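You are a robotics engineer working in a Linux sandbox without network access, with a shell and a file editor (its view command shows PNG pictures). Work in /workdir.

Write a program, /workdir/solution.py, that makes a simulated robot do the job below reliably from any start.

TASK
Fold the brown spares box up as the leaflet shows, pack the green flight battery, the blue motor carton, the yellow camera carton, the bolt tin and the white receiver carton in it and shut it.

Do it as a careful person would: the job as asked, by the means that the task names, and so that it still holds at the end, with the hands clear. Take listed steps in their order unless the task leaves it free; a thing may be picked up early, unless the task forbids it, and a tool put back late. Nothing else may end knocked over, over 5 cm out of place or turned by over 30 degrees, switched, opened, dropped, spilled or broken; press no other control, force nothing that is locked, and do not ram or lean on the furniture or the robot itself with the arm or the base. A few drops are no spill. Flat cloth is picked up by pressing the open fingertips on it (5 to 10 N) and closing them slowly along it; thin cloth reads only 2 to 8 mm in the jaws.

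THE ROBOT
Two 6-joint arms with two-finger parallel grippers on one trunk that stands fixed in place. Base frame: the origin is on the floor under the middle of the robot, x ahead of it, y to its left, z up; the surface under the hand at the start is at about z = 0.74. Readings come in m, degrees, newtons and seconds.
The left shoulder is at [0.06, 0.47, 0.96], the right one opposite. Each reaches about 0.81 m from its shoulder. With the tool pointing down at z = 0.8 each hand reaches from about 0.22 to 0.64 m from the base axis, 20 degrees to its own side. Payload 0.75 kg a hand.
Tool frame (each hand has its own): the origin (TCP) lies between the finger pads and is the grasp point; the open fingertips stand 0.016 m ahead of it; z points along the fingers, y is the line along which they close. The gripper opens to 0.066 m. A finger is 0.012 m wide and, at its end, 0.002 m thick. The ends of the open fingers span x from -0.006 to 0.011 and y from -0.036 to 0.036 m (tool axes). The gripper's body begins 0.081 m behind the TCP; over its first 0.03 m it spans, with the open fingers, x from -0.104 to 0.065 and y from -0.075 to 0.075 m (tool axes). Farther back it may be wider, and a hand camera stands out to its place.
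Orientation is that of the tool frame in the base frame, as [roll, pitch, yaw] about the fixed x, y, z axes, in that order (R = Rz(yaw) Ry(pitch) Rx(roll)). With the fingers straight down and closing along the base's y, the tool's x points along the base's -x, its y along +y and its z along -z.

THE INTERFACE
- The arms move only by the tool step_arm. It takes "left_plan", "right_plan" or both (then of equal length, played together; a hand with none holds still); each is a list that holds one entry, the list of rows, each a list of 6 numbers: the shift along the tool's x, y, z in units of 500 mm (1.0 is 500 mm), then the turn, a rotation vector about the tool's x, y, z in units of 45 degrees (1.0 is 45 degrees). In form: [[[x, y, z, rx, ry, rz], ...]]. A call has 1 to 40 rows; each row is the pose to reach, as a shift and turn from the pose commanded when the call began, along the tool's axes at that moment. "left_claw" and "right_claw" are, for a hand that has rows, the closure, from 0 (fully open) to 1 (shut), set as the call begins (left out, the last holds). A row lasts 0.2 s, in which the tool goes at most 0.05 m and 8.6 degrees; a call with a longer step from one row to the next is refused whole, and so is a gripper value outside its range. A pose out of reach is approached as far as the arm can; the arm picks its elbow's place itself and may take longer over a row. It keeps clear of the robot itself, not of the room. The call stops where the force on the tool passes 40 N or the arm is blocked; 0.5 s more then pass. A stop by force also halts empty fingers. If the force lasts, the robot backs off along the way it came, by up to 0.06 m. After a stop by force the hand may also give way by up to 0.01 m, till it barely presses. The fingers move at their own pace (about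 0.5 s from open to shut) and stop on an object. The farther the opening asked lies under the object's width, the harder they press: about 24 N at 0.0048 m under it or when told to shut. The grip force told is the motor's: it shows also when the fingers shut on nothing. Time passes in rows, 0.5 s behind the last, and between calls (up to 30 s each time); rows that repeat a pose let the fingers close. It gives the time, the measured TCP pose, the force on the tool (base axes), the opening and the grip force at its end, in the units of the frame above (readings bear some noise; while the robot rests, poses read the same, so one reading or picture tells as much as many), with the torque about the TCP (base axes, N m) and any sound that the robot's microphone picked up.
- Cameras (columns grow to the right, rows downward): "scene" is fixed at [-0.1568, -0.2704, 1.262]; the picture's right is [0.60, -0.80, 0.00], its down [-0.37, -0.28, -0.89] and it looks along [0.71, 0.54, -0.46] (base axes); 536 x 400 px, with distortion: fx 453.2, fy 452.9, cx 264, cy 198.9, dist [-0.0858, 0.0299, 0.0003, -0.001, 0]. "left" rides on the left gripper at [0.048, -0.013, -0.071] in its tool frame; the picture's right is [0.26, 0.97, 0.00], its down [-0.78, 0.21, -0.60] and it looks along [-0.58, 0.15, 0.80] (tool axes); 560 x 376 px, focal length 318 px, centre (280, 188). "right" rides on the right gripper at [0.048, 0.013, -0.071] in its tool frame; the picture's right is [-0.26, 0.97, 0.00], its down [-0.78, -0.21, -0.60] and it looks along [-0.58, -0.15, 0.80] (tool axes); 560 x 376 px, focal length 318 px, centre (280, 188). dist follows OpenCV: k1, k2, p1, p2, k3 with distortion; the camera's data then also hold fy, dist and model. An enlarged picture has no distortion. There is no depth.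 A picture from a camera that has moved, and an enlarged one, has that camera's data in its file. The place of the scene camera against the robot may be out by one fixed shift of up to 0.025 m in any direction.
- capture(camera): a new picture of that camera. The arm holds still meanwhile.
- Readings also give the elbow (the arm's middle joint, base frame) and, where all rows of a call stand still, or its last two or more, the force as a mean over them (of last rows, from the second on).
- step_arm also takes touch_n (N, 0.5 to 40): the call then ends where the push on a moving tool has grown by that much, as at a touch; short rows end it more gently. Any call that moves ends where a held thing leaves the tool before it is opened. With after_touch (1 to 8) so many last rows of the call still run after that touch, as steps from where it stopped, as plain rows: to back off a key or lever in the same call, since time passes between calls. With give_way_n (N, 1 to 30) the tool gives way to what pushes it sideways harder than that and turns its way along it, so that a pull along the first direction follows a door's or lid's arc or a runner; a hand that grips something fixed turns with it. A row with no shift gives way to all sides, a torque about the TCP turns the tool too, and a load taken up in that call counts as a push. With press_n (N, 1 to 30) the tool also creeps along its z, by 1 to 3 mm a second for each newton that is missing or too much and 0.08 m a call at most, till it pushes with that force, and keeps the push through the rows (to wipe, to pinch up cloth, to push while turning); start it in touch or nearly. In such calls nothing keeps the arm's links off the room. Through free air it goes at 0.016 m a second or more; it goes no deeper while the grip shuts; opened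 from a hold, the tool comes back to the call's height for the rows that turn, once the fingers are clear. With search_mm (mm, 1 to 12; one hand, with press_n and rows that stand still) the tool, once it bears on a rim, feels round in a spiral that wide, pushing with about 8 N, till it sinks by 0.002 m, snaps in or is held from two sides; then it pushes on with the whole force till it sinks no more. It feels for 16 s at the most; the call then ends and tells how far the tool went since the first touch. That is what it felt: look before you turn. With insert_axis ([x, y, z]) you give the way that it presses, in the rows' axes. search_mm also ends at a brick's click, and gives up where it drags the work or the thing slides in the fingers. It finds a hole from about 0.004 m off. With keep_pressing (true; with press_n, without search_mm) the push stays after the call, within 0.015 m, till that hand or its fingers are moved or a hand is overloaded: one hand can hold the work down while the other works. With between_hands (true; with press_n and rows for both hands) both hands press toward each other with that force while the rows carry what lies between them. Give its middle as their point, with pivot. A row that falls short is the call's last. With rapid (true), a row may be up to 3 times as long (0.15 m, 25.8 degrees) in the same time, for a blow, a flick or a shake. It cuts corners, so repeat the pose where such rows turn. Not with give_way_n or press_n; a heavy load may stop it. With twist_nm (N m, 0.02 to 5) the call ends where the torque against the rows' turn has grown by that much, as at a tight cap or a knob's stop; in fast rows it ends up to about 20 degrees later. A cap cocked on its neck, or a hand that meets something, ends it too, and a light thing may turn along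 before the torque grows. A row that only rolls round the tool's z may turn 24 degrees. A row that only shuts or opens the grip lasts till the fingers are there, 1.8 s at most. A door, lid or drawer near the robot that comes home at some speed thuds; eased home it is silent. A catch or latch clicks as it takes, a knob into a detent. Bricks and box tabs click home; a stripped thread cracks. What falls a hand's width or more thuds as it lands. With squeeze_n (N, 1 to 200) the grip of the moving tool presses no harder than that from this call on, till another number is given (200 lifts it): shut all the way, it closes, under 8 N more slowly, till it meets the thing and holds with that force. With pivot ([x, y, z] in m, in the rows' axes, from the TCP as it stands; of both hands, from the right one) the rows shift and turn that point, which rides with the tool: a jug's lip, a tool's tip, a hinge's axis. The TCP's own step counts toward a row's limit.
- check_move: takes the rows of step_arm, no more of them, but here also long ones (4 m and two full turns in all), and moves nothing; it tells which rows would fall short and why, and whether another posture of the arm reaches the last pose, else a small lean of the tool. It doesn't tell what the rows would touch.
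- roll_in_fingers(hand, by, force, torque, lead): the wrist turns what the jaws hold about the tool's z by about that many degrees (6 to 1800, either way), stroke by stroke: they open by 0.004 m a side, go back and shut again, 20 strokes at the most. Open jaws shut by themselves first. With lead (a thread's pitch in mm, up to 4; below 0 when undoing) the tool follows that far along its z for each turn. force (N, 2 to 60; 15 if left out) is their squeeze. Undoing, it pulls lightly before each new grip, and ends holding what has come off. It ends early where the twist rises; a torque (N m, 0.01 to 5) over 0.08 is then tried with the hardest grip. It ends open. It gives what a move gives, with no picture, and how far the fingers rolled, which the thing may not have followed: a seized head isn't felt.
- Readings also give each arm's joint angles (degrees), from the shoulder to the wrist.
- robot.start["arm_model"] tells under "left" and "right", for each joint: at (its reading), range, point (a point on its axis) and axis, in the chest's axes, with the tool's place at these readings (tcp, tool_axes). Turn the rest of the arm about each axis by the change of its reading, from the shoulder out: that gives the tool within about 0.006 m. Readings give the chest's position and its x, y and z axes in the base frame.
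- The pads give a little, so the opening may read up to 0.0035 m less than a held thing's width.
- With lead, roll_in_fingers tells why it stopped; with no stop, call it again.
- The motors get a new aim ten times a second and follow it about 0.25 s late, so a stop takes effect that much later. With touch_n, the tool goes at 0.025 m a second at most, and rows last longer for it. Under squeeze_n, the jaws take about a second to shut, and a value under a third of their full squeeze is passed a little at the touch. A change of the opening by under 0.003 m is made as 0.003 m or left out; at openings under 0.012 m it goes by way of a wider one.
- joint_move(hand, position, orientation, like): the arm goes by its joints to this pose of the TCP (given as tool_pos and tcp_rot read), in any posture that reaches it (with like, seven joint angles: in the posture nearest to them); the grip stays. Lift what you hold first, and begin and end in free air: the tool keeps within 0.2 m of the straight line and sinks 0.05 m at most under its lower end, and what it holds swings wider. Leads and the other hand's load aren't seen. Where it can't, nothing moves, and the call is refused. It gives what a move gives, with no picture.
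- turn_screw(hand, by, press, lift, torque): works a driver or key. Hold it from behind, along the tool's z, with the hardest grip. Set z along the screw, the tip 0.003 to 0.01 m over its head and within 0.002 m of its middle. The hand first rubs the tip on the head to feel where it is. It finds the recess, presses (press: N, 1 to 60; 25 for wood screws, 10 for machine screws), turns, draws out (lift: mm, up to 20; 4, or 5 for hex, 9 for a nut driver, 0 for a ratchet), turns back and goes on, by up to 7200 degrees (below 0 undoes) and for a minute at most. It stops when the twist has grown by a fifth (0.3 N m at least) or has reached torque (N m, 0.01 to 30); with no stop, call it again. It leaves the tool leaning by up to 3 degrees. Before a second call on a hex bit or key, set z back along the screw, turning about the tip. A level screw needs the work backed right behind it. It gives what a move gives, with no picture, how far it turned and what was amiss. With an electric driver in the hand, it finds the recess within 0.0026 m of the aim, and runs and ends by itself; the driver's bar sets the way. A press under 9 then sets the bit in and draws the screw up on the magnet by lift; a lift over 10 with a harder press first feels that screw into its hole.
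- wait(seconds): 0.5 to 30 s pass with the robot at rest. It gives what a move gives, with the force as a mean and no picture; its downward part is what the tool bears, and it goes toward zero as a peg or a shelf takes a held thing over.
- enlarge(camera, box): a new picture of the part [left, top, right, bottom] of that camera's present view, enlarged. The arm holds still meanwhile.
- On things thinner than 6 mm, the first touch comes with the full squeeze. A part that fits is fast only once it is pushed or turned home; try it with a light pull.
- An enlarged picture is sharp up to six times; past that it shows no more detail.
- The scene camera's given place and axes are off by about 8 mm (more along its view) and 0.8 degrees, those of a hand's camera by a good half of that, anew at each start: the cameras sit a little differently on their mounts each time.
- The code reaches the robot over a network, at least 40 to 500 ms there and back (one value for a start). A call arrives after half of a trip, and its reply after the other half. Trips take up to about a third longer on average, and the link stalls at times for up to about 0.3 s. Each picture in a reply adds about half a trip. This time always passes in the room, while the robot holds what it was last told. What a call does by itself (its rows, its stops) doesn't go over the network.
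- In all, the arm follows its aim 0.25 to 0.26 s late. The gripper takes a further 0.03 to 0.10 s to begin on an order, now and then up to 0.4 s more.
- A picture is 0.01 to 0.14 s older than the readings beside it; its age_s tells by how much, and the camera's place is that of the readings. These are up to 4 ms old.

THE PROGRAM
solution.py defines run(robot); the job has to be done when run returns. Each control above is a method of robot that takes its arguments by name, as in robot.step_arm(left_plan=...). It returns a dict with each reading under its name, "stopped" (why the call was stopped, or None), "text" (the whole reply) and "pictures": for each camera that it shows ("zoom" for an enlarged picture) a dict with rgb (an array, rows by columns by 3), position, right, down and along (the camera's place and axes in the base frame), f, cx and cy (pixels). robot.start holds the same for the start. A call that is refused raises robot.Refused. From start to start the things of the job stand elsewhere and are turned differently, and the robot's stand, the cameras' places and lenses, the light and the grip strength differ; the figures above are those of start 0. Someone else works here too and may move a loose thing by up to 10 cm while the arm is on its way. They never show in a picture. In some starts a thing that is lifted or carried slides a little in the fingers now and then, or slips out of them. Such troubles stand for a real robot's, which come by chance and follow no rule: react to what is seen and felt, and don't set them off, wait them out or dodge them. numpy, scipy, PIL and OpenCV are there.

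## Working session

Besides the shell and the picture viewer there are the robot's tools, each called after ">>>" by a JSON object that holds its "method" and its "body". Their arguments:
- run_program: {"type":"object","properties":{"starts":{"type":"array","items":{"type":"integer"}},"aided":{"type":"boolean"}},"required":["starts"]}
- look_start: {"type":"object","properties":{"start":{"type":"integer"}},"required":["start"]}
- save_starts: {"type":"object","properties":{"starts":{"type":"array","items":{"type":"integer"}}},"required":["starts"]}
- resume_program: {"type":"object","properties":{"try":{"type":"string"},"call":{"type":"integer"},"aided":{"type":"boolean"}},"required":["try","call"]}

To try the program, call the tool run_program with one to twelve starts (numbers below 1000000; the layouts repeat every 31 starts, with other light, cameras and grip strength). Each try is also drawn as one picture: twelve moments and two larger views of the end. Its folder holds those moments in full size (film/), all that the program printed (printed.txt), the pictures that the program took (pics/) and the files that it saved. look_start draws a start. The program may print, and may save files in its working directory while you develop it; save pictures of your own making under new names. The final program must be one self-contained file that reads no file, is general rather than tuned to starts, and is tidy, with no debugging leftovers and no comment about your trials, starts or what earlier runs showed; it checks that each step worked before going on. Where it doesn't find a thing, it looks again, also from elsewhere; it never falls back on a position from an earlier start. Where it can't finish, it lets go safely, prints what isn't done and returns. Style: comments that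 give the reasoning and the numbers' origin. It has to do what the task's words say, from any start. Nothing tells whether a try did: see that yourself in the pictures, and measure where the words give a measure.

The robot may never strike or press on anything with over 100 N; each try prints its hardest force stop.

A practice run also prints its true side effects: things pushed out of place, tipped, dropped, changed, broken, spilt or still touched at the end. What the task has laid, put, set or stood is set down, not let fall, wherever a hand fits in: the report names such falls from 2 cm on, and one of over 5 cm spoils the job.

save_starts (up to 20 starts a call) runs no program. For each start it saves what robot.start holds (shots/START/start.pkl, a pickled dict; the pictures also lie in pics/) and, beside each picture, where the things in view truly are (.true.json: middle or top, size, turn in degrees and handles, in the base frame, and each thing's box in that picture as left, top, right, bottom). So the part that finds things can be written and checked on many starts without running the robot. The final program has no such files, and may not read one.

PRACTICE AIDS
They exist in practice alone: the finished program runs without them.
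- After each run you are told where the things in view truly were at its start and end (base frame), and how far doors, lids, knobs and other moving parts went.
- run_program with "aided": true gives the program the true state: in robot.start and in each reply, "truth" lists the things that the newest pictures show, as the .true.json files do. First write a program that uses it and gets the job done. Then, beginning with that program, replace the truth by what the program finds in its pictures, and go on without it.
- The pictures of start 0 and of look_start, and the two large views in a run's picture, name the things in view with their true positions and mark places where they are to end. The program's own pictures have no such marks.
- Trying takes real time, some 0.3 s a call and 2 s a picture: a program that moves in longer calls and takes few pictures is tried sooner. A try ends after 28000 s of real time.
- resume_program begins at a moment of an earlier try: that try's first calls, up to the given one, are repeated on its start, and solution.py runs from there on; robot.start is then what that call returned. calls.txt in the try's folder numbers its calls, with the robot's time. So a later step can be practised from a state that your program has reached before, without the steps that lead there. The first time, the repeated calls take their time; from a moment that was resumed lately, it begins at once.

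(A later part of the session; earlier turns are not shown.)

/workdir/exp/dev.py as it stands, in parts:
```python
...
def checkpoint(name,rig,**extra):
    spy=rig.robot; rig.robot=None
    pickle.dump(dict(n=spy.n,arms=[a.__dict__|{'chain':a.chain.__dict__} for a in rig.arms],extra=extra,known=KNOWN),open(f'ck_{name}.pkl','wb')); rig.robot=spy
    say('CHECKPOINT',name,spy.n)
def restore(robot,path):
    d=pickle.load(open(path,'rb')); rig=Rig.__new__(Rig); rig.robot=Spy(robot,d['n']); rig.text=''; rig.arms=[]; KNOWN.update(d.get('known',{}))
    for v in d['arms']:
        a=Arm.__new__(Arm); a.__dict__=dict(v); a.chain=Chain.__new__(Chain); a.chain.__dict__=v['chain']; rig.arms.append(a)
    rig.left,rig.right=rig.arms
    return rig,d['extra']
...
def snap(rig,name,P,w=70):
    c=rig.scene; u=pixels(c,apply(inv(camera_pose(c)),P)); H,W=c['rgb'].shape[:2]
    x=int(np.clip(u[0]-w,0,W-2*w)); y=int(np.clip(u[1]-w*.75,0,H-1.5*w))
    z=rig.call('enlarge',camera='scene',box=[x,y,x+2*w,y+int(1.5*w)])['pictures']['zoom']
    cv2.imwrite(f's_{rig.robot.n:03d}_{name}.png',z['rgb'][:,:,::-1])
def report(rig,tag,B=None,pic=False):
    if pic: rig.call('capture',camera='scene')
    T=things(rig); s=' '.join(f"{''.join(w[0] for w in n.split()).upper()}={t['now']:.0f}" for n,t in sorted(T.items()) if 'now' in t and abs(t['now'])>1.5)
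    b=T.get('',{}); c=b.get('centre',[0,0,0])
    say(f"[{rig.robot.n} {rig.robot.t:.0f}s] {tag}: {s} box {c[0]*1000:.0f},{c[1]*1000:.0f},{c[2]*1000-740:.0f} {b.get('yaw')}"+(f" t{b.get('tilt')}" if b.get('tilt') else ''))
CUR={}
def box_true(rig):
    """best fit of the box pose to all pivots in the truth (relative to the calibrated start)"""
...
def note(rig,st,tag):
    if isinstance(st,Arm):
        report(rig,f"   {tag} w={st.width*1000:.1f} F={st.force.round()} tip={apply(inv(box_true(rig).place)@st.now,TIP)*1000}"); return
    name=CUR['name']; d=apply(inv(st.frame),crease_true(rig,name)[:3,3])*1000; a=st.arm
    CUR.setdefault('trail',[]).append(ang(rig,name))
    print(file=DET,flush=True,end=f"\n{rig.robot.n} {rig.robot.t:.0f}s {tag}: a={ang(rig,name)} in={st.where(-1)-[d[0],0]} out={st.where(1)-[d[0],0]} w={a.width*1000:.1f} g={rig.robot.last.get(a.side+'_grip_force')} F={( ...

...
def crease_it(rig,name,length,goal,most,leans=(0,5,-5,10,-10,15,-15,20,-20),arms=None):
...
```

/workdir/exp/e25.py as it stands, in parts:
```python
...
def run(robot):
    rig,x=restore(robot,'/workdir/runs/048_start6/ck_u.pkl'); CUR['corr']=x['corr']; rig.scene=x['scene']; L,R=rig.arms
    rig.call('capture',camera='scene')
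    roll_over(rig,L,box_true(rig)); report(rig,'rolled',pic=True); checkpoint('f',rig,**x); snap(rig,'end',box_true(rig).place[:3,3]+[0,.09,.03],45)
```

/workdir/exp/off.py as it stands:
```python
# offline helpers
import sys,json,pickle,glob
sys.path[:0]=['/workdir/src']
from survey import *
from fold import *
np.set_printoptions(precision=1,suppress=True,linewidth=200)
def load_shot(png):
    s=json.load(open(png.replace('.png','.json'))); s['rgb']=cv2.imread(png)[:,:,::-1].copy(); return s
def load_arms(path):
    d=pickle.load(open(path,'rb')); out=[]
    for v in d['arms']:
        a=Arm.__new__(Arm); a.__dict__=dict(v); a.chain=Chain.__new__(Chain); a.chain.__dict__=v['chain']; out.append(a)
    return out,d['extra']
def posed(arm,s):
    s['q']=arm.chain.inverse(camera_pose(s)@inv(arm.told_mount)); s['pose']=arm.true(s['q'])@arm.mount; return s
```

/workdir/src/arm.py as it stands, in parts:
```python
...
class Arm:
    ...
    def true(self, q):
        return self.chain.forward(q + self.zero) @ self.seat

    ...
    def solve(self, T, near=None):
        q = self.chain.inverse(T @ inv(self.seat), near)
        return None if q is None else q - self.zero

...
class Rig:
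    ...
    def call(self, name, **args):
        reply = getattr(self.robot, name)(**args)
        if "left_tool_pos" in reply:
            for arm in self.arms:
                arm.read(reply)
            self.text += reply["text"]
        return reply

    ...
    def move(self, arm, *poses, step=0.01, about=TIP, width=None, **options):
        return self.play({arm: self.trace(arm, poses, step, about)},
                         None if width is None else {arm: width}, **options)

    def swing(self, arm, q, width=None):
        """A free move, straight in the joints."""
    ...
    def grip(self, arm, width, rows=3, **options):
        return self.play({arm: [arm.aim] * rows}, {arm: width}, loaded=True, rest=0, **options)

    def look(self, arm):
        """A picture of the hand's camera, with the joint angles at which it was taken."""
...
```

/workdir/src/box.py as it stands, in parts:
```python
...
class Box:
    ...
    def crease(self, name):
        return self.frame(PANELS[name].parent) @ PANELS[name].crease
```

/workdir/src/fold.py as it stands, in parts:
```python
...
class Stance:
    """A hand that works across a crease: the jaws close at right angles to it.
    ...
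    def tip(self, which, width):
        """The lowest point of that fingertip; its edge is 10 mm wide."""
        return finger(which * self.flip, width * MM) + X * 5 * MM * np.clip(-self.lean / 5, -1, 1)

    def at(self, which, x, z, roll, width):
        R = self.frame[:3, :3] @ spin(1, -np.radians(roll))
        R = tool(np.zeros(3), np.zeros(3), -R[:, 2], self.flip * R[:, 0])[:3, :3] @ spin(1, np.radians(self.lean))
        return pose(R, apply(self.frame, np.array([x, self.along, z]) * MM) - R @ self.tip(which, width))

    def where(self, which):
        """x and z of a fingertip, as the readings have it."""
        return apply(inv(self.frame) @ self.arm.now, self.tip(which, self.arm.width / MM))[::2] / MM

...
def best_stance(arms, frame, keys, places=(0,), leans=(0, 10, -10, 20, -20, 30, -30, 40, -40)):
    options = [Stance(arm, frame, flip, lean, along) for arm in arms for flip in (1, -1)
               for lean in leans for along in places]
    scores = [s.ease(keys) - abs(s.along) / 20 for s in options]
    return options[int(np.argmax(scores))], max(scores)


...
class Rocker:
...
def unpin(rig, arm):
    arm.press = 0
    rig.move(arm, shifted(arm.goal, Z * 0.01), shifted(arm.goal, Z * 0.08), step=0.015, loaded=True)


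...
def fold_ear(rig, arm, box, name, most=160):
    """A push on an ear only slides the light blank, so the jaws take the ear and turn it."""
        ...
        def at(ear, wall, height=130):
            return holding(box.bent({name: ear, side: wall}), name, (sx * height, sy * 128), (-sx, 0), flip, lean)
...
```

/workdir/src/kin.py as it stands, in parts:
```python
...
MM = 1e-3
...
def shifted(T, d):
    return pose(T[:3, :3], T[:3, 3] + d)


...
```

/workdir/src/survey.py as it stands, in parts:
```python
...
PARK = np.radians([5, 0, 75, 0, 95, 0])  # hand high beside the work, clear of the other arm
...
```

```bash
cd /workdir && W=230 ./l 2 600
```

```text
runs/052_start6
[263 442s] x 30 w=48.0 F=[ 6. 3. -4.] tip=[ -0.6 -104. 53.4]: FW=58 IW=10 LFE=80 RFE=81 WT=78 box 426,350,2 172.0
[264 444s] x -2 w=48.8 F=[ 8. 8. -3.] tip=[ -2.1 -76.1 54.4]: FW=86 IW=10 LFE=101 LS=78 RFE=101 RS=78 WT=61 box 426,350,1 172.0
[265 446s] z 28 w=39.0 F=[6. 2. 1.] tip=[ -3.2 -75.2 46.4]: FW=92 IW=13 LFE=111 LS=84 RFE=111 RS=84 WT=68 box 426,350,1 172.0
[266 448s] z 20 w=30.4 F=[4. 4. 4.] tip=[ -4.2 -79.4 37.2]: FW=89 IW=16 LFE=91 LS=90 RFE=92 RS=90 WT=96 box 426,350,1 172.0
[267 450s] z 19 w=22.2 F=[8. 3. 7.] tip=[ -5.3 -81.6 31. ]: FW=90 IW=45 LFE=90 LS=90 RFE=90 RS=90 WT=98 box 426,350,1 172.0
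[268 452s] z 22 w=21.1 F=[13. 1. 0.] tip=[ -5.5 -81.9 29.1]: FW=90 IW=52 LFE=90 LS=90 RFE=90 RS=90 WT=98 box 426,350,1 172.0
[269 454s] z 24 w=29.6 F=[10. -0. 0.] tip=[ -3.7 -77.8 29. ]: FW=90 IW=41 LFE=90 LS=90 RFE=90 RS=90 WT=97 box 426,350,1 172.0
[270 455s] z 11 w=30.0 F=[2. 1. 9.] tip=[ -1. -78.1 12.2]: FW=90 IW=55 LFE=90 LS=90 RFE=90 RS=90 WT=98 box 426,350,1 172.0
[272 457s] z 13 w=22.2 F=[-0. -5. -7.] tip=[ -0.8 -81.5 15.3]: FW=89 IW=64 LFE=90 LS=90 RFE=90 RS=90 WT=96 box 426,350,3 172.0
[274 459s] squeezed w=21.8 F=[-2. -5. -7.] tip=[ -1.1 -81.6 15.7]: FW=89 IW=64 LFE=90 LS=90 RFE=90 RS=90 WT=96 box 427,350,3 172.0
[275 460s] open w=21.8 F=[-0. -4. -6.] tip=[ -1.4 -81.3 15.6]: FW=89 IW=65 LFE=90 LS=90 RFE=90 RS=90 WT=95 box 427,350,3 172.0
[277 461s] open w=30.4 F=[-6. -4. -4.] tip=[ -1.5 -82.6 16.6]: FW=89 IW=59 LFE=90 LS=90 RFE=90 RS=90 WT=96 box 427,350,2 172.0
[279 464s] rolled: FW=51 IW=35 LFE=82 RFE=81 WT=68 box 427,350,1 172.0
CHECKPOINT f 279
```

View /workdir/m0.png

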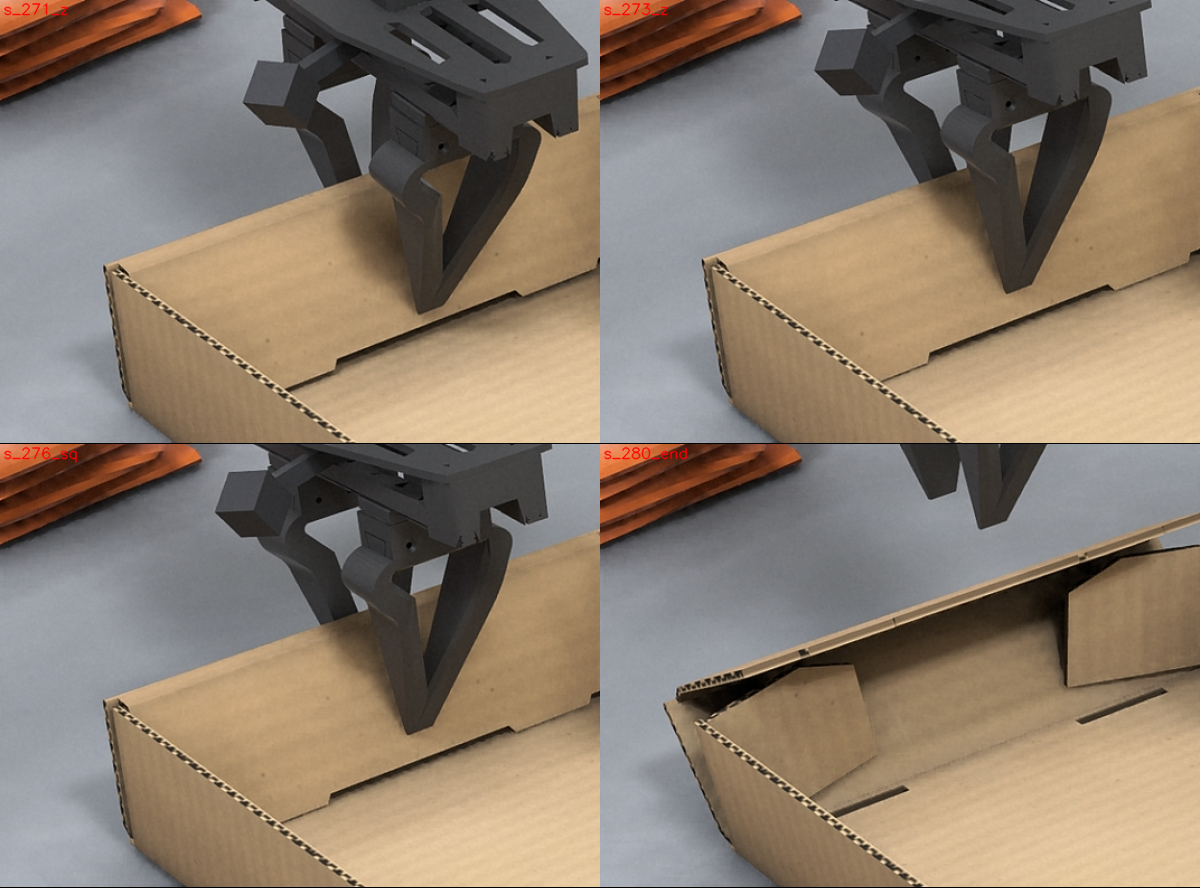

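```bash
cd /workdir && python3 - <<'E'
import json
t=json.load(open('/workdir/shots/6/pics/000_left.true.json'))
for x in (t if isinstance(t,list) else t.get('things',t)):
    if any(k in x['name'] for k in('inner','top','front wall','inside')) or x['name']=='brown spares box': print(x)
t=json.load(open('/workdir/shots/6/pics/000_scene.true.json'))
for x in (t if isinstance(t,list) else t.get('things',t)):
    if any(k in x['name'] for k in('inner','top','front wall','inside')) or x['name']=='brown spares box': print(x)
E
tail -22 runs/052_start6/calls.txt | cut -c1-150
```

```text
{'name': 'brown spares box', 'centre': [0.454, 0.377, 0.741], 'size': [0.193, 0.183, 0.003], 'yaw': 167.0, 'tilt': 0, 'foot_top_z': [0.74, 0.743], 'box': [249, 0, 482, 161]}
{'name': 'brown spares box inside', 'top': [0.454, 0.375, 0.743], 'size': [0.166, 0.146], 'yaw': 167.0}
{'name': 'brown spares box', 'centre': [0.454, 0.377, 0.741], 'size': [0.193, 0.183, 0.003], 'yaw': 167.0, 'tilt': 0, 'foot_top_z': [0.74, 0.743], 'box': [145, 172, 261, 232]}
{'name': 'brown spares box inside', 'top': [0.454, 0.375, 0.743], 'size': [0.166, 0.146], 'yaw': 167.0}
259 434.7 s capture
260 434.9 s capture
261 438.7 s step_arm
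262 440.1 s step_arm
263 442.0 s step_arm
264 443.6 s step_arm
265 445.8 s step_arm
266 447.7 s step_arm
267 449.9 s step_arm
268 451.8 s step_arm
269 453.6 s step_arm
270 455.2 s step_arm
271 455.4 s enlarge
272 457.3 s step_arm
273 457.5 s enlarge
274 458.8 s step_arm
275 459.9 s step_arm
276 460.0 s enlarge
277 461.4 s step_arm
278 463.5 s step_arm
279 463.6 s capture
280 463.8 s enlarge
```

```bash
cd /workdir && cat > exp/e29.py <<'E'
from dev import *
def run(robot):
    rig,x=restore(robot,'/workdir/runs/048_start6/ck_u.pkl'); CUR['corr']=x['corr']; rig.scene=x['scene']; arm,R=rig.arms
    rig.call('capture',camera='scene'); box=box_true(rig)
    st, _ = best_stance([arm], box.crease("front wall"), [(1, 70, 36, -38, 48), (1, 2, 36, -38, 48), (1, 2, 22, 0, 10)], leans=(0, 10, -10))
    rig.swing(arm, arm.solve(st.at(st.OUTER, 85, 80, -38, 48)), width=48 * MM)
    rig.move(arm, st.at(st.OUTER, 70, 36, -38, 48), step=0.015, rest=0)
    rig.move(arm, st.at(st.OUTER, -2, 36, -38, 48), step=0.008, about=st.tip(1, 48))
    def go(x,z,roll,w,sq,wm=None,step=.004):
        wm=wm or max(w,9)
        rig.move(arm, st.at(st.OUTER, x, z, roll, wm), step=step, about=st.tip(1, wm), width=w * MM, squeeze_n=sq, loaded=True)
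        note(rig, arm, f"z {z} r {roll} in {st.where(-1)} out {st.where(1)} g {rig.robot.last['left_grip_force']}")
    for k in ((-1,28, -33, 38, 7), (-1,20, -24, 31, 7), (-1,19, -10, 21, 7), (-1,22, 0, 20, 7), (0,24, 3, 29, 200), (1,12, 5, 29, 200)): go(*k)
    checkpoint('g',rig,st=(st.frame,st.flip,st.lean),**x)
    go(1,12,5,0,200,22)
    go(1,11,-4,0,200,18)
    go(1,10,-12,0,200,16)
    go(1,11,0,0,200,12)
    go(1,10,-10,0,200,10)
    go(1,11,2,0,200,10)
    snap(rig, 'sq', box.place[:3, 3] + [0, .09, .03], 45)
    rig.grip(arm, 30 * MM, rows=2, squeeze_n=200)
    note(rig, arm, "open")
    rig.move(arm, st.at(st.MIDDLE, -3, 90, 0, 24), step=0.015)
    report(rig,'rolled',pic=True); checkpoint('f',rig,**x); snap(rig,'end',box_true(rig).place[:3,3]+[0,.09,.03],45)
E
./b exp/e29.py
```

```text
(no output)
```

>>> {"method": "resume_program", "body": {"try": "048_start6", "call": 259, "aided": true}}

```text
start 6: the program ran to its end; ended at 470 s after 21 calls; force stops 0; side effects: spares box flap is still touched; picture: runs/053_start6/film.png
truly, at the start (base frame, m): brown spares box middle [0.454, 0.377, 0.741], turned 167.0 degrees; green flight battery middle [0.484, -0.095, 0.76], turned -89.0 degrees; brown spares box inside top [0.454, 0.375, 0.743], turned 167.0 degrees; blue motor carton middle [0.354, -0.08, 0.759], turned -88.0 degrees; yellow camera carton middle [0.419, -0.132, 0.759], turned -97.0 degrees; bolt tin middle [0.544, -0.144, 0.756], turned -92.0 degrees; white receiver carton middle [0.59, -0.081, 0.756], turned -98.0 degrees; picking board middle [0.469, -0.107, 0.743], turned -92.0 degrees; brown spares box back wall middle [0.428, 0.263, 0.741], turned to -0.0 degrees (shut 90.0, open 0.0); video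 goggles middle [0.414, -0.29, 0.766], turned -90.0 degrees; brown spares box lid flap middle [0.378, 0.049, 0.741], turned to 0.0 degrees (shut 90.0, open 0.0); brown spares box lid middle [0.402, 0.154, 0.741], turned to 0.0 degrees (shut 90.0, open 0.0); brown spares box right back ear middle [0.309, 0.291, 0.741], turned to 0.0 degrees (shut 90.0, open 0.0); brown spares box left back ear middle [0.547, 0.236, 0.741], turned to 0.0 degrees (shut 90.0, open 0.0); brown spares box right lid wing middle [0.293, 0.176, 0.741], turned to 0.0 degrees (shut 90.0, open 0.0); brown spares box left lid wing middle [0.511, 0.125, 0.741], turned to 0.0 degrees (shut 90.0, open 0.0)
truly, at the end (base frame, m): brown spares box middle [0.428, 0.35, 0.742], turned 172.0 degrees; green flight battery middle [0.484, -0.095, 0.76], turned -89.0 degrees; brown spares box inside top [0.428, 0.348, 0.743], turned 172.0 degrees; blue motor carton middle [0.354, -0.08, 0.759], turned -88.0 degrees; yellow camera carton middle [0.419, -0.132, 0.759], turned -97.0 degrees; bolt tin middle [0.544, -0.144, 0.756], turned -92.0 degrees; white receiver carton middle [0.59, -0.081, 0.756], turned -98.0 degrees; brown spares box lid flap middle [0.381, 0.016, 0.741], turned to -0.1 degrees (shut 90.0, open 0.0); brown spares box inner wall middle [0.441, 0.446, 0.797], turned to 37.4 degrees (shut 90.0, open 0.0); brown spares box wall top middle [0.445, 0.47, 0.784], turned to 67.9 degrees (shut 90.0, open 0.0); brown spares box front wall middle [0.443, 0.456, 0.762], turned to 51.3 degrees (shut 90.0, open 0.0); brown spares box left front ear middle [0.511, 0.431, 0.77], turned to 82.0 degrees (shut 90.0, open 0.0); brown spares box lid middle [0.396, 0.123, 0.741], turned to -0.0 degrees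 (shut 90.0, open 0.0); brown spares box right front ear middle [0.37, 0.452, 0.771], turned to 81.3 degrees (shut 90.0, open 0.0); brown spares box left lid wing middle [0.506, 0.104, 0.742], turned to 0.2 degrees (shut 90.0, open 0.0); brown spares box right lid wing middle [0.285, 0.135, 0.742], turned to 0.2 degrees (shut 90.0, open 0.0)
truly, parts that move: brown spares box back wall turns from 90 (shut) to 0 (open) degrees: -0 at the start, -0 to -0 on the way, -0 at the end; brown spares box lid flap turns from 90 (shut) to 0 (open) degrees: 0 at the start, -0.1 to 1.2 on the way, -0.1 at the end; brown spares box lid turns from 90 (shut) to 0 (open) degrees: 0 at the start, -0.5 to 0 on the way, -0 at the end; brown spares box right back ear turns from 90 (shut) to 0 (open) degrees: 0 at the start, 0 to 0 on the way, 0 at the end; brown spares box left back ear turns from 90 (shut) to 0 (open) degrees: 0 at the start, 0 to 0 on the way, 0 at the end; brown spares box right lid wing turns from 90 (shut) to 0 (open) degrees: 0 at the start, 0 to 0.2 on the way, 0.2 at the end; brown spares box left lid wing turns from 90 (shut) to 0 (open) degrees: 0 at the start, 0 to 0.2 on the way, 0.2 at the end; brown spares box inner wall turns from 90 (shut) to 0 (open) degrees: 10.3 at the start, 9.8 to 66.5 on the way, 37.4 at the end
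```

```bash
cd /workdir && W=230 ./l 2 600
```

```text
runs/053_start6
[264 444s] z 28 r -33 in [-31.4 56.7] out [ 1.2 35.2] g 2.6 w=39.0 F=[2. 4. 4.] tip=[ -2.7 -76.1 47.5]: FW=91 IW=13 LFE=109 LS=83 RFE=109 RS=83 WT=67 box 426,350,1 172.0
[265 446s] z 20 r -24 in [-29.4 48.2] out [ 1. 34.3] g 6.0 w=33.5 F=[-0. 4. 16.] tip=[ -3.9 -77. 42.8]: FW=91 IW=18 LFE=109 LS=89 RFE=109 RS=89 WT=78 box 426,350,1 172.0
[266 449s] z 19 r -10 in [-27.8 43.5] out [ 1.1 38.3] g 5.3 w=29.3 F=[-4. 2. 25.] tip=[ -5.1 -77.9 42.4]: FW=91 IW=24 LFE=98 LS=91 RFE=104 RS=92 WT=84 box 427,350,1 172.0
[267 451s] z 22 r 0 in [-26.4 41. ] out [ 1.3 41. ] g 5.7 w=27.7 F=[-8. 0. 20.] tip=[ -4.5 -78.7 42.5]: FW=91 IW=35 LFE=94 LS=91 RFE=100 RS=92 WT=82 box 427,350,1 172.0
[268 453s] z 24 r 3 in [-28.3 36.8] out [ 1.6 38.5] g 0.4 w=30.0 F=[-0. 1. 8.] tip=[ -4.7 -77.9 39.2]: FW=90 IW=24 LFE=90 LS=90 RFE=90 RS=90 WT=98 box 427,350,1 172.0
[269 454s] z 12 r 5 in [-27.2 10.6] out [ 2. 13.1] g 2.8 w=29.3 F=[ 2. 1. 10.] tip=[ 0.6 -78.5 13.4]: FW=90 IW=55 LFE=90 LS=90 RFE=90 RS=90 WT=98 box 427,350,1 172.0
CHECKPOINT g 269
[270 456s] z 12 r 5 in [-23.1 10.9] out [ 1.8 13.1] g 21.7 w=25.0 F=[ 0. -2. 6.] tip=[ 0.8 -80.5 13.5]: FW=90 IW=61 LFE=90 LS=90 RFE=90 RS=90 WT=97 box 427,350,1 172.0
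[271 458s] z 11 r -4 in [-20.2 14.3] out [ 1.3 12.8] g 18.7 w=21.5 F=[-13. -1. 8.] tip=[ 0.5 -81.7 15. ]: FW=89 IW=64 LFE=90 LS=90 RFE=90 RS=90 WT=96 box 427,350,2 172.0
[272 460s] z 10 r -12 in [-18.8 15.9] out [ 1.8 11.5] g 17.6 w=21.1 F=[-12. -3. 10.] tip=[ 0.4 -82.7 15.2]: FW=89 IW=64 LFE=90 LS=90 RFE=90 RS=90 WT=96 box 428,350,4 172.0 t1
[273 462s] z 11 r 0 in [-19.1 15.7] out [ 1.6 15.5] g 22.0 w=20.7 F=[ 4. -2. 3.] tip=[ 0.5 -82.4 17.1]: FW=89 IW=65 LFE=90 LS=90 RFE=90 RS=90 WT=95 box 428,350,1 172.0
[274 463s] z 10 r -10 in [-18.4 16.3] out [ 2. 12.7] g 20.8 w=20.7 F=[-14. -5. 12.] tip=[ 0.5 -82.9 16. ]: FW=89 IW=66 LFE=90 LS=90 RFE=90 RS=90 WT=95 box 428,350,3 172.0 t1
[275 466s] z 11 r 2 in [-18.3 16.3] out [ 2.4 16.8] g 20.8 w=20.7 F=[ 6. -3. 6.] tip=[ 0.5 -82.9 18. ]: FW=89 IW=66 LFE=90 LS=90 RFE=90 RS=90 WT=94 box 428,350,1 172.0
[277 467s] open w=30.8 F=[ 6. -4. 0.] tip=[ -0.4 -83.7 17.8]: FW=89 IW=59 LFE=90 LS=90 RFE=90 RS=90 WT=96 box 428,350,1 172.0
[279 469s] rolled: FW=51 IW=37 LFE=82 RFE=81 WT=68 box 428,350,2 172.0
CHECKPOINT f 279
```

```bash
cd /workdir && python3 - <<'E'
import json,glob
seen=set()
for f in sorted(glob.glob('/workdir/shots/*/pics/000_*.true.json')):
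    t=json.load(open(f)); t=t if isinstance(t,list) else t.get('things',t)
    for x in t:
        if 'brown' in x['name'] and x['name'] not in seen:
            seen.add(x['name']); b=[y for y in t if y['name']=='brown spares box']
            print(f.split('/')[3],{k:v for k,v in x.items() if k not in('box',)}, b[0]['centre'] if b else '', b[0]['yaw'] if b else '')
E
python3 - <<'E'
import pickle
d=pickle.load(open('/workdir/runs/053_start6/ck_g.pkl','rb'))
for k in ('inner wall','wall top','front wall','right front ear','right side',''):
    print(k,d['known'].get(k))
E
```

```text
0 {'name': 'brown spares box', 'centre': [0.466, 0.405, 0.741], 'size': [0.193, 0.183, 0.003], 'yaw': 174.0, 'tilt': 0, 'foot_top_z': [0.74, 0.743]} [0.466, 0.405, 0.741] 174.0
0 {'name': 'brown spares box inside', 'top': [0.466, 0.404, 0.743], 'size': [0.166, 0.146], 'yaw': 174.0} [0.466, 0.405, 0.741] 174.0
0 {'name': 'brown spares box right lid wing', 'centre': [0.331, 0.186, 0.741], 'handles': [[0.315, 0.175, 0.741]], 'moves': 'turns', 'axis': [0.1, 0.99, 0.0], 'pivot': [0.351, 0.187, 0.741], 'now': 0.0, 'shut_open': [90.0, 0.0]} [0.466, 0.405, 0.741] 174.0
0 {'name': 'brown spares box lid', 'centre': [0.443, 0.177, 0.741], 'moves': 'turns', 'axis': [-0.99, 0.1, 0.0], 'pivot': [0.452, 0.264, 0.741], 'now': 0.0, 'shut_open': [90.0, 0.0]} [0.466, 0.405, 0.741] 174.0
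0 {'name': 'brown spares box right back ear', 'centre': [0.333, 0.302, 0.741], 'handles': [[0.335, 0.28, 0.741]], 'moves': 'turns', 'axis': [-0.99, 0.1, 0.0], 'pivot': [0.335, 0.33, 0.741], 'now': 0.0, 'shut_open': [90.0, 0.0]} [0.466, 0.405, 0.741] 174.0
0 {'name': 'brown spares box lid flap', 'centre': [0.432, 0.07, 0.741], 'handles': [[0.43, 0.057, 0.741]], 'moves': 'turns', 'axis': [-0.99, 0.1, 0.0], 'pivot': [0.434, 0.091, 0.741], 'now': 0.0, 'shut_open': [90.0, 0.0]} [0.466, 0.405, 0.741] 174.0
0 {'name': 'brown spares box back wall', 'centre': [0.454, 0.289, 0.741], 'moves': 'turns', 'axis': [-0.99, 0.1, 0.0], 'pivot': [0.457, 0.314, 0.741], 'now': -0.0, 'shut_open': [90.0, 0.0]} [0.466, 0.405, 0.741] 174.0
0 {'name': 'brown spares box left lid wing', 'centre': [0.554, 0.162, 0.741], 'handles': [[0.567, 0.149, 0.741]], 'moves': 'turns', 'axis': [-0.1, -0.99, 0.0], 'pivot': [0.534, 0.168, 0.741], 'now': 0.0, 'shut_open': [90.0, 0.0]} [0.466, 0.405, 0.741] 174.0
0 {'name': 'brown spares box left back ear', 'centre': [0.576, 0.277, 0.741], 'handles': [[0.563, 0.256, 0.741]], 'moves': 'turns', 'axis': [-0.99, 0.1, 0.0], 'pivot': [0.579, 0.305, 0.741], 'now': 0.0, 'shut_open': [90.0, 0.0]} [0.466, 0.405, 0.741] 174.0
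0 {'name': 'brown spares box right side', 'centre': [0.345, 0.418, 0.741], 'moves': 'turns', 'axis': [0.1, 0.99, 0.0], 'pivot': [0.37, 0.415, 0.741], 'now': 0.0, 'shut_open': [90.0, 0.0]} [0.466, 0.405, 0.741] 174.0
10 {'name': 'brown spares box left side', 'centre': [0.601, 0.243, 0.741], 'moves': 'turns', 'axis': [-0.16, -0.99, 0.0], 'pivot': [0.575, 0.247, 0.741], 'now': 0.0, 'shut_open': [90.0, 0.0]} [0.48, 0.262, 0.741] 171.0
22 {'name': 'brown spares box right front ear', 'centre': [0.338, 0.325, 0.741], 'handles': [[0.34, 0.348, 0.741]], 'moves': 'turns', 'axis': [1.0, 0.08, 0.0], 'pivot': [0.34, 0.296, 0.741], 'now': -0.0, 'shut_open': [90.0, 0.0]} [0.469, 0.218, 0.741] -175.0
7 {'name': 'brown spares box front wall', 'centre': [0.37, 0.041, 0.741], 'moves': 'turns', 'axis': [-0.93, 0.38, 0.0], 'pivot': [0.38, 0.065, 0.741], 'now': -0.0, 'shut_open': [90.0, 0.0]} [0.414, 0.15, 0.741] -22.0
7 {'name': 'brown spares box wall top', 'centre': [0.359, 0.015, 0.741], 'moves': 'turns', 'axis': [-0.93, 0.38, 0.0], 'pivot': [0.36, 0.018, 0.741], 'now': -0.0, 'shut_open': [90.0, 0.0]} [0.414, 0.15, 0.741] -22.0
7 {'name': 'brown spares box left front ear', 'centre': [0.257, 0.088, 0.741], 'handles': [[0.258, 0.063, 0.741]], 'moves': 'turns', 'axis': [-0.93, 0.38, 0.0], 'pivot': [0.267, 0.115, 0.741], 'now': -0.0, 'shut_open': [90.0, 0.0]} [0.414, 0.15, 0.741] -22.0
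7 {'name': 'brown spares box inner wall', 'centre': [0.348, -0.012, 0.741], 'handles': [[0.342, -0.027, 0.741]], 'moves': 'turns', 'axis': [-0.93, 0.38, 0.0], 'pivot': [0.358, 0.012, 0.741], 'now': -0.0, 'shut_open': [90.0, 0.0]} [0.414, 0.15, 0.741] -22.0
inner wall {'name': 'brown spares box inner wall', 'centre': [0.437, 0.422, 0.769], 'handles': [[0.436, 0.415, 0.753]], 'moves': 'turns', 'axis': [0.99, -0.14, 0.0], 'pivot': [0.439, 0.433, 0.791], 'now': 55.1, 'shut_open': [90.0, 0.0]}
wall top {'name': 'brown spares box wall top', 'centre': [0.439, 0.436, 0.792], 'moves': 'turns', 'axis': [0.99, -0.14, 0.0], 'pivot': [0.44, 0.44, 0.792], 'now': 98.5, 'shut_open': [90.0, 0.0]}
front wall {'name': 'brown spares box front wall', 'centre': [0.44, 0.44, 0.767], 'moves': 'turns', 'axis': [0.99, -0.14, 0.0], 'pivot': [0.44, 0.44, 0.741], 'now': 90.5, 'shut_open': [90.0, 0.0]}
right front ear {'name': 'brown spares box right front ear', 'centre': [0.373, 0.446, 0.767], 'handles': [[0.396, 0.443, 0.763]], 'moves': 'turns', 'axis': [0.0, 0.0, -1.0], 'pivot': [0.344, 0.45, 0.768], 'now': 90.0, 'shut_open': [90.0, 0.0]}
right side {'name': 'brown spares box right side', 'centre': [0.332, 0.363, 0.767], 'moves': 'turns', 'axis': [0.14, 0.99, 0.0], 'pivot': [0.332, 0.363, 0.741], 'now': 90.2, 'shut_open': [90.0, 0.0]}
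 {'name': 'brown spares box', 'centre': [0.427, 0.35, 0.741], 'size': [0.193, 0.183, 0.003], 'yaw': 172.0, 'tilt': 0, 'foot_top_z': [0.74, 0.743]}
```

```bash
cd /workdir && cat > exp/e30.py <<'E'
from dev import *
def run(robot):
    rig,x=restore(robot,'/workdir/runs/053_start6/ck_g.pkl'); CUR['corr']=x['corr']; rig.scene=x['scene']; arm,R=rig.arms
    rig.call('capture',camera='scene'); box=box_true(rig); st=Stance(arm,*x.pop('st'))
    def go(x,z,roll,w,sq,wm=None,step=.004):
        wm=wm or max(w,9)
        rig.move(arm, st.at(st.OUTER, x, z, roll, wm), step=step, about=st.tip(1, wm), width=w * MM, squeeze_n=sq, loaded=True)
        note(rig, arm, f"z {z} r {roll} in {st.where(-1)} out {st.where(1)} g {rig.robot.last['left_grip_force']}")
    go(1.5,12,2,35,200)
    go(1.5,3.5,2,35,200)
    snap(rig, 'low', box.place[:3, 3] + [0, .09, .03], 45)
    go(1.5,3,2,0,200,24)
    go(1.5,3,0,0,200,18)
    snap(rig, 'sq', box.place[:3, 3] + [0, .09, .03], 45)
    go(1.5,2,-6,0,200,14)
    go(1.5,3,2,0,200,10)
    snap(rig, 'sq', box.place[:3, 3] + [0, .09, .03], 45)
    rig.grip(arm, 30 * MM, rows=2, squeeze_n=200)
    note(rig, arm, "open")
    rig.move(arm, st.at(st.MIDDLE, -3, 90, 0, 24), step=0.015)
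    report(rig,'rolled',pic=True); checkpoint('f',rig,**x); snap(rig,'end',box_true(rig).place[:3,3]+[0,.09,.03],45)
E
./b exp/e30.py
```

```text
(no output)
```

>>> {"method": "resume_program", "body": {"try": "053_start6", "call": 269, "aided": true}}

```text
start 6: the program ran to its end; ended at 468 s after 14 calls; force stops 0; side effects: spares box flap is still touched; picture: runs/054_start6/film.png
truly, at the start (base frame, m): brown spares box middle [0.454, 0.377, 0.741], turned 167.0 degrees; green flight battery middle [0.484, -0.095, 0.76], turned -89.0 degrees; brown spares box inside top [0.454, 0.375, 0.743], turned 167.0 degrees; blue motor carton middle [0.354, -0.08, 0.759], turned -88.0 degrees; yellow camera carton middle [0.419, -0.132, 0.759], turned -97.0 degrees; bolt tin middle [0.544, -0.144, 0.756], turned -92.0 degrees; white receiver carton middle [0.59, -0.081, 0.756], turned -98.0 degrees; picking board middle [0.469, -0.107, 0.743], turned -92.0 degrees; brown spares box back wall middle [0.428, 0.263, 0.741], turned to -0.0 degrees (shut 90.0, open 0.0); video goggles middle [0.414, -0.29, 0.766], turned -90.0 degrees; brown spares box lid flap middle [0.378, 0.049, 0.741], turned to 0.0 degrees (shut 90.0, open 0.0); brown spares box lid middle [0.402, 0.154, 0.741], turned to 0.0 degrees (shut 90.0, open 0.0); brown spares box right back ear middle [0.309, 0.291, 0.741], turned to 0.0 degrees (shut 90.0, open 0.0); brown spares box left back ear middle [0.547, 0.236, 0.741], turned to 0.0 degrees (shut 90.0, open 0.0); brown spares box right lid wing middle [0.293, 0.176, 0.741], turned to 0.0 degrees (shut 90.0, open 0.0); brown spares box left lid wing middle [0.511, 0.125, 0.741], turned to 0.0 degrees (shut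 90.0, open 0.0)
truly, at the end (base frame, m): brown spares box middle [0.428, 0.35, 0.742], turned 172.0 degrees; green flight battery middle [0.484, -0.095, 0.76], turned -89.0 degrees; brown spares box inside top [0.427, 0.348, 0.743], turned 172.0 degrees; blue motor carton middle [0.354, -0.08, 0.759], turned -88.0 degrees; yellow camera carton middle [0.419, -0.132, 0.759], turned -97.0 degrees; bolt tin middle [0.544, -0.144, 0.756], turned -92.0 degrees; white receiver carton middle [0.59, -0.081, 0.756], turned -98.0 degrees; brown spares box lid flap middle [0.381, 0.016, 0.741], turned to -0.0 degrees (shut 90.0, open 0.0); brown spares box wall top middle [0.44, 0.437, 0.793], turned to 81.1 degrees (shut 90.0, open 0.0); brown spares box inner wall middle [0.439, 0.434, 0.768], turned to 98.0 degrees (shut 90.0, open 0.0); brown spares box front wall middle [0.44, 0.441, 0.767], turned to 89.5 degrees (shut 90.0, open 0.0); brown spares box left front ear middle [0.507, 0.428, 0.767], turned to 89.6 degrees (shut 90.0, open 0.0); brown spares box lid middle [0.396, 0.123, 0.742], turned to -0.1 degrees (shut 90.0, open 0.0); brown spares box right front ear middle [0.373, 0.447, 0.767], turned to 89.6 degrees (shut 90.0, open 0.0); brown spares box left lid wing middle [0.506, 0.104, 0.742], turned to 0.2 degrees (shut 90.0, open 0.0); brown spares box left side middle [0.523, 0.336, 0.767], turned to 89.3 degrees (shut 90.0, open 0.0)
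truly, parts that move: brown spares box back wall turns from 90 (shut) to 0 (open) degrees: -0 at the start, -0 to -0 on the way, -0 at the end; brown spares box lid flap turns from 90 (shut) to 0 (open) degrees: 0 at the start, -0.1 to 3.3 on the way, -0 at the end; brown spares box lid turns from 90 (shut) to 0 (open) degrees: 0 at the start, -2.1 to 0 on the way, -0.1 at the end; brown spares box right back ear turns from 90 (shut) to 0 (open) degrees: 0 at the start, 0 to 0 on the way, 0 at the end; brown spares box left back ear turns from 90 (shut) to 0 (open) degrees: 0 at the start, 0 to 0 on the way, 0 at the end; brown spares box right lid wing turns from 90 (shut) to 0 (open) degrees: 0 at the start, 0 to 0.2 on the way, 0.2 at the end; brown spares box left lid wing turns from 90 (shut) to 0 (open) degrees: 0 at the start, 0 to 0.2 on the way, 0.2 at the end; brown spares box inner wall turns from 90 (shut) to 0 (open) degrees: 10.3 at the start, 9.8 to 108.5 on the way, 98 at the end
```

```bash
cd /workdir && W=230 ./l 2 500
```

```text
runs/054_start6
[271 456s] z 12 r 2 in [-33. 11.6] out [ 2.9 12.7] g 0.2 w=35.9 F=[ 6. -2. -5.] tip=[ 1. -76.1 13.7]: FW=90 IW=49 LFE=90 LS=90 RS=90 WT=98 box 427,350,1 172.0
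[272 458s] z 3.5 r 2 in [-33. 0.7] out [2.5 1.9] g 0.7 w=35.5 F=[ 0. -1. 4.] tip=[ 2.5 -76. 2.8]: FW=90 IW=52 LFE=90 LS=90 RS=90 WT=97 box 427,350,1 172.0
[274 460s] z 3 r 2 in [-23.3 0.2] out [1.6 1. ] g 22.4 w=25.0 F=[-1. -1. 6.] tip=[ 2.8 -80.4 2.1]: FW=89 IW=68 LFE=90 LS=90 RS=90 WT=93 box 427,350,1 172.0
[275 461s] z 3 r 0 in [-17.7 1. ] out [1.4 1. ] g 22.8 w=19.1 F=[-5. -2. 0.] tip=[ 2.4 -83.1 2.5]: FW=89 IW=88 LFE=90 LS=90 RS=90 WT=80 box 427,350,1 172.0
[277 463s] z 2 r -6 in [-8. 1.8] out [0.5 1. ] g 21.9 w=8.6 F=[-11. -0. 4.] tip=[ 2.7 -87.6 2.9]: FW=90 IW=108 LFE=90 LS=89 L=-2 LF=3 RS=89 WT=72 box 427,349,7 172.0 t4
[278 464s] z 3 r 2 in [-7.4 1.8] out [1.2 2.1] g 21.5 w=8.6 F=[10. 0. -5.] tip=[ 2.6 -87.9 3.4]: FW=90 IW=104 LFE=90 LS=89 RS=89 WT=77 box 428,350,2 172.0
 TXT 280 heard: click, click
[280 466s] open w=30.4 F=[10. -2. -6.] tip=[ 1.9 -86.8 3.8]: FW=90 IW=98 LFE=90 LS=89 RFE=90 RS=89 WT=81 box 428,350,2 172.0
[282 468s] rolled: FW=90 IW=98 LFE=90 LS=89 RFE=90 WT=81 box 428,350,2 172.0
CHECKPOINT f 282
```

```bash
cd /workdir
cat exp/rectall.py; cd exp; python3 rectall.py 6 0 1 7 9 14 21 22; python3 - <<'E'
import json
for n in range(31):
    T={}
    for c in ('scene','left','right'):
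        t=json.load(open(f'/workdir/shots/{n}/pics/000_{c}.true.json')); t=t if isinstance(t,list) else t.get('things',t)
        T.update({x['name']:x for x in t})
    b=T['brown spares box']; p=T.get('picking board')
    print(n,b['centre'][:2],b['yaw'],'board',p and (p['centre'][:2],p['yaw']),[(k[:8],v['centre'][:2]) for k,v in T.items() if 'leaf' in k or 'pile' in k])
E
```

```text
from off import *
def rect(s,z=0.74,res=.004):
    xs=np.arange(.9,.1,-res); ys=np.arange(.95,-.6,-res)
    P=np.stack(np.broadcast_arrays(xs[:,None],ys[None,:],z),-1); c=apply(inv(camera_pose(s)),P); uv=pixels(s,c)
    im=sample(s['rgb'],uv); im[~in_view(s,uv,0)|(c[...,2]<.05)]=0
    for y in np.arange(-.4,.9,.2): im[::4,int((.95-y)/res)]=(255,0,0) if abs(y)>.01 else (0,0,255)
    for x in (.3,.5,.7): im[int((.9-x)/res),::4]=(255,0,0)
    return im
if __name__=='__main__':
    ims=[]
    for n in map(int,sys.argv[1:]):
        s=pickle.load(open(f'/workdir/shots/{n}/start.pkl','rb'))['pictures']['scene']; im=rect(s).copy(); cv2.putText(im,str(n),(3,16),0,.6,(255,255,0),2); ims.append(im)
    cv2.imwrite('/workdir/m0.png',np.vstack([np.hstack(ims[i:i+4]) for i in range(0,len(ims),4)])[:,:,::-1])
0 [0.466, 0.405] 174.0 board ([0.501, -0.107], -85.0) []
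1 [0.386, 0.277] 167.0 board ([0.44, -0.192], -80.0) []
2 [0.437, 0.284] -179.0 board ([0.473, -0.209], -86.0) []
3 [0.49, 0.248] 178.0 board None []
4 [0.433, 0.398] -173.0 board ([0.471, -0.085], -94.0) []
5 [0.486, 0.33] 165.0 board ([0.512, -0.161], -89.0) []
6 [0.454, 0.377] 167.0 board ([0.469, -0.107], -92.0) []
7 [0.414, 0.15] -22.0 board ([0.46, -0.231], -84.0) []
8 [0.432, 0.313] -171.0 board ([0.457, -0.176], -99.0) []
9 [0.375, 0.359] 179.0 board ([0.478, -0.115], -97.0) []
10 [0.48, 0.262] 171.0 board ([0.461, -0.178], -79.0) []
11 [0.441, 0.308] 162.0 board None []
12 [0.445, 0.226] 173.0 board ([0.47, -0.259], -92.0) []
13 [0.512, 0.321] 156.0 board ([0.47, -0.175], 89.0) []
14 [0.411, 0.402] 149.0 board None []
15 [0.498, 0.29] 169.0 board ([0.522, -0.196], -96.0) []
16 [0.523, 0.231] 178.0 board ([0.5, -0.262], -95.0) []
17 [0.461, 0.203] -178.0 board ([0.475, -0.225], -85.0) []
18 [0.388, 0.255] 165.0 board ([0.462, -0.192], -81.0) []
19 [0.429, 0.194] 171.0 board ([0.507, -0.255], -97.0) []
20 [0.528, 0.352] 155.0 board ([0.472, -0.142], -97.0) []
21 [0.393, 0.296] -160.0 board ([0.448, -0.173], -95.0) []
22 [0.469, 0.218] -175.0 board ([0.479, -0.287], -83.0) []
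23 [0.455, 0.273] 164.0 board ([0.507, -0.237], -102.0) []
24 [0.415, 0.201] 169.0 board ([0.419, -0.253], 85.0) []
25 [0.41, 0.256] 177.0 board ([0.474, -0.189], -93.0) []
26 [0.469, 0.143] 178.0 board ([0.467, -0.313], -94.0) []
27 [0.432, 0.426] 163.0 board ([0.453, -0.11], -94.0) []
28 [0.4, 0.272] 179.0 board ([0.481, -0.178], 80.0) []
29 [0.513, 0.369] 174.0 board ([0.458, -0.08], -80.0) []
30 [0.44, 0.283] 178.0 board ([0.449, -0.204], -90.0) []
```

View /workdir/m0.png

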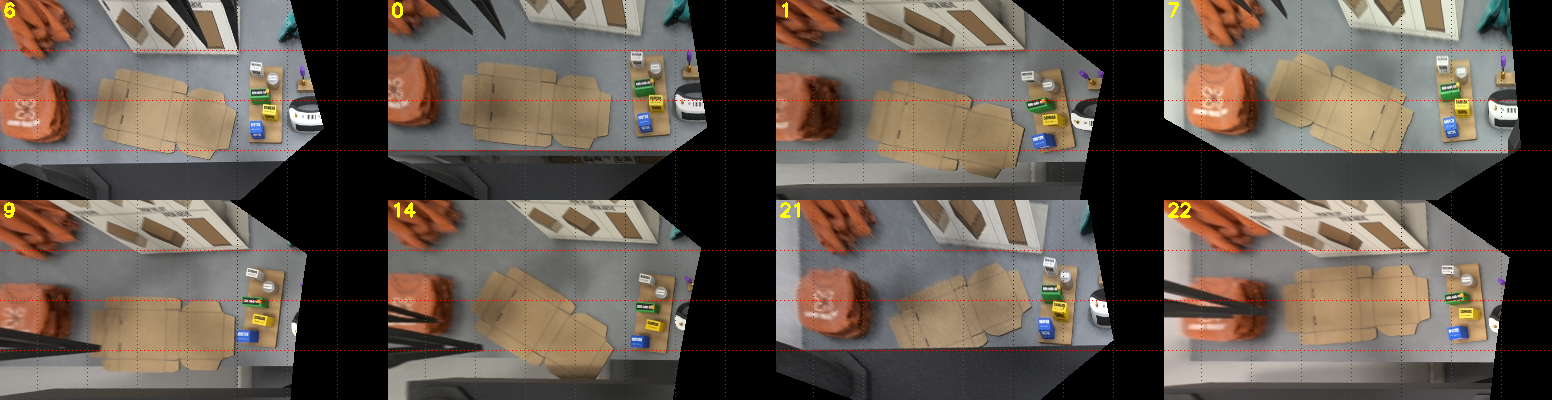

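```bash
cd /workdir && cat > exp/e31.py <<'E'
from dev import *
def run(robot):
    rig,x=restore(robot,'/workdir/runs/054_start6/ck_f.pkl'); CUR['corr']=x['corr']; rig.scene=x['scene']; L,R=rig.arms
    rig.call('capture',camera='scene')
    for n in ('right back ear','left back ear'):
        fold_ear(rig,L,box_true(rig),n,160); rig.move(L,shifted(L.goal,Z*.03)); rig.look(L); report(rig,n)
    unpin(rig,R); rig.swing(R,PARK); report(rig,'ears',pic=True); checkpoint('b',rig,**x)
    crease_it(rig,'lid flap',44,96,175,leans=(0,10,-10,20,-20,30,-30)); checkpoint('fl',rig,**x)
    crease_it(rig,'right lid wing',43,45,136); checkpoint('w1',rig,**x)
    crease_it(rig,'left lid wing',43,45,136,leans=(0,10,-10,20,-20)); report(rig,'wings',pic=True); checkpoint('w2',rig,**x)
    snap(rig,'end',box_true(rig).place[:3,3]+[0,-.1,.03],130)
E
./b exp/e31.py
```

```text
(no output)
```

>>> {"method": "resume_program", "body": {"try": "054_start6", "call": 282, "aided": true}}

```text
start 6: the program ran to its end; ended at 699 s after 146 calls; force stops 1, the hardest at 40 N; side effects: none; picture: runs/055_start6/film.png
truly, at the start (base frame, m): brown spares box middle [0.454, 0.377, 0.741], turned 167.0 degrees; green flight battery middle [0.484, -0.095, 0.76], turned -89.0 degrees; brown spares box inside top [0.454, 0.375, 0.743], turned 167.0 degrees; blue motor carton middle [0.354, -0.08, 0.759], turned -88.0 degrees; yellow camera carton middle [0.419, -0.132, 0.759], turned -97.0 degrees; bolt tin middle [0.544, -0.144, 0.756], turned -92.0 degrees; white receiver carton middle [0.59, -0.081, 0.756], turned -98.0 degrees; picking board middle [0.469, -0.107, 0.743], turned -92.0 degrees; brown spares box back wall middle [0.428, 0.263, 0.741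], turned to -0.0 degrees (shut 90.0, open 0.0); video goggles middle [0.414, -0.29, 0.766], turned -90.0 degrees; brown spares box lid flap middle [0.378, 0.049, 0.741], turned to 0.0 degrees (shut 90.0, open 0.0); brown spares box lid middle [0.402, 0.154, 0.741], turned to 0.0 degrees (shut 90.0, open 0.0); brown spares box right back ear middle [0.309, 0.291, 0.741], turned to 0.0 degrees (shut 90.0, open 0.0); brown spares box left back ear middle [0.547, 0.236, 0.741], turned to 0.0 degrees (shut 90.0, open 0.0); brown spares box right lid wing middle [0.293, 0.176, 0.741], turned to 0.0 degrees (shut 90.0, open 0.0); brown spares box left lid wing middle [0.511, 0.125, 0.741], turned to 0.0 degrees (shut 90.0, open 0.0)
truly, at the end (base frame, m): brown spares box middle [0.433, 0.32, 0.742], turned 171.0 degrees; green flight battery middle [0.484, -0.095, 0.76], turned -89.0 degrees; brown spares box inside top [0.433, 0.319, 0.743], turned 171.0 degrees; blue motor carton middle [0.354, -0.08, 0.759], turned -88.0 degrees; yellow camera carton middle [0.419, -0.132, 0.759], turned -97.0 degrees; bolt tin middle [0.544, -0.144, 0.756], turned -92.0 degrees; white receiver carton middle [0.59, -0.081, 0.756], turned -98.0 degrees; brown spares box left lid wing middle [0.509, 0.074, 0.742], turned to 0.5 degrees (shut 90.0, open 0.0); brown spares box lid middle [0.399, 0.094, 0.741], turned to 0.0 degrees (shut 90.0, open 0.0); brown spares box lid flap middle [0.387, 0.012, 0.762], turned to 101.1 degrees (shut 90.0, open 0.0); brown spares box left back ear middle [0.488, 0.219, 0.768], turned to 81.2 degrees (shut 90.0, open 0.0); brown spares box back wall middle [0.416, 0.204, 0.742], turned to -0.0 degrees (shut 90.0, open 0.0); brown spares box right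 lid wing middle [0.3, 0.105, 0.76], turned to 67.0 degrees (shut 90.0, open 0.0); picking board middle [0.469, -0.107, 0.743], turned -92.0 degrees; brown spares box right back ear middle [0.352, 0.239, 0.768], turned to 81.8 degrees (shut 90.0, open 0.0); brown spares box left side middle [0.529, 0.306, 0.767], turned to 88.8 degrees (shut 90.0, open 0.0)
truly, parts that move: brown spares box back wall turns from 90 (shut) to 0 (open) degrees: -0 at the start, -2.7 to 0.5 on the way, -0 at the end; brown spares box lid flap turns from 90 (shut) to 0 (open) degrees: 0 at the start, -0.1 to 172 on the way, 101.1 at the end; brown spares box lid turns from 90 (shut) to 0 (open) degrees: 0 at the start, -2.1 to 0.1 on the way, 0 at the end; brown spares box right back ear turns from 90 (shut) to 0 (open) degrees: 0 at the start, -9 to 153.9 on the way, 81.8 at the end; brown spares box left back ear turns from 90 (shut) to 0 (open) degrees: 0 at the start, -5.9 to 153.3 on the way, 81.2 at the end; brown spares box right lid wing turns from 90 (shut) to 0 (open) degrees: 0 at the start, 0 to 127.6 on the way, 67 at the end; brown spares box left lid wing turns from 90 (shut) to 0 (open) degrees: 0 at the start, 0 to 0.5 on the way, 0.5 at the end; brown spares box inner wall turns from 90 (shut) to 0 (open) degrees: 55.1 at the start, 49.1 to 108.5 on the way, 97.9 at the end
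```

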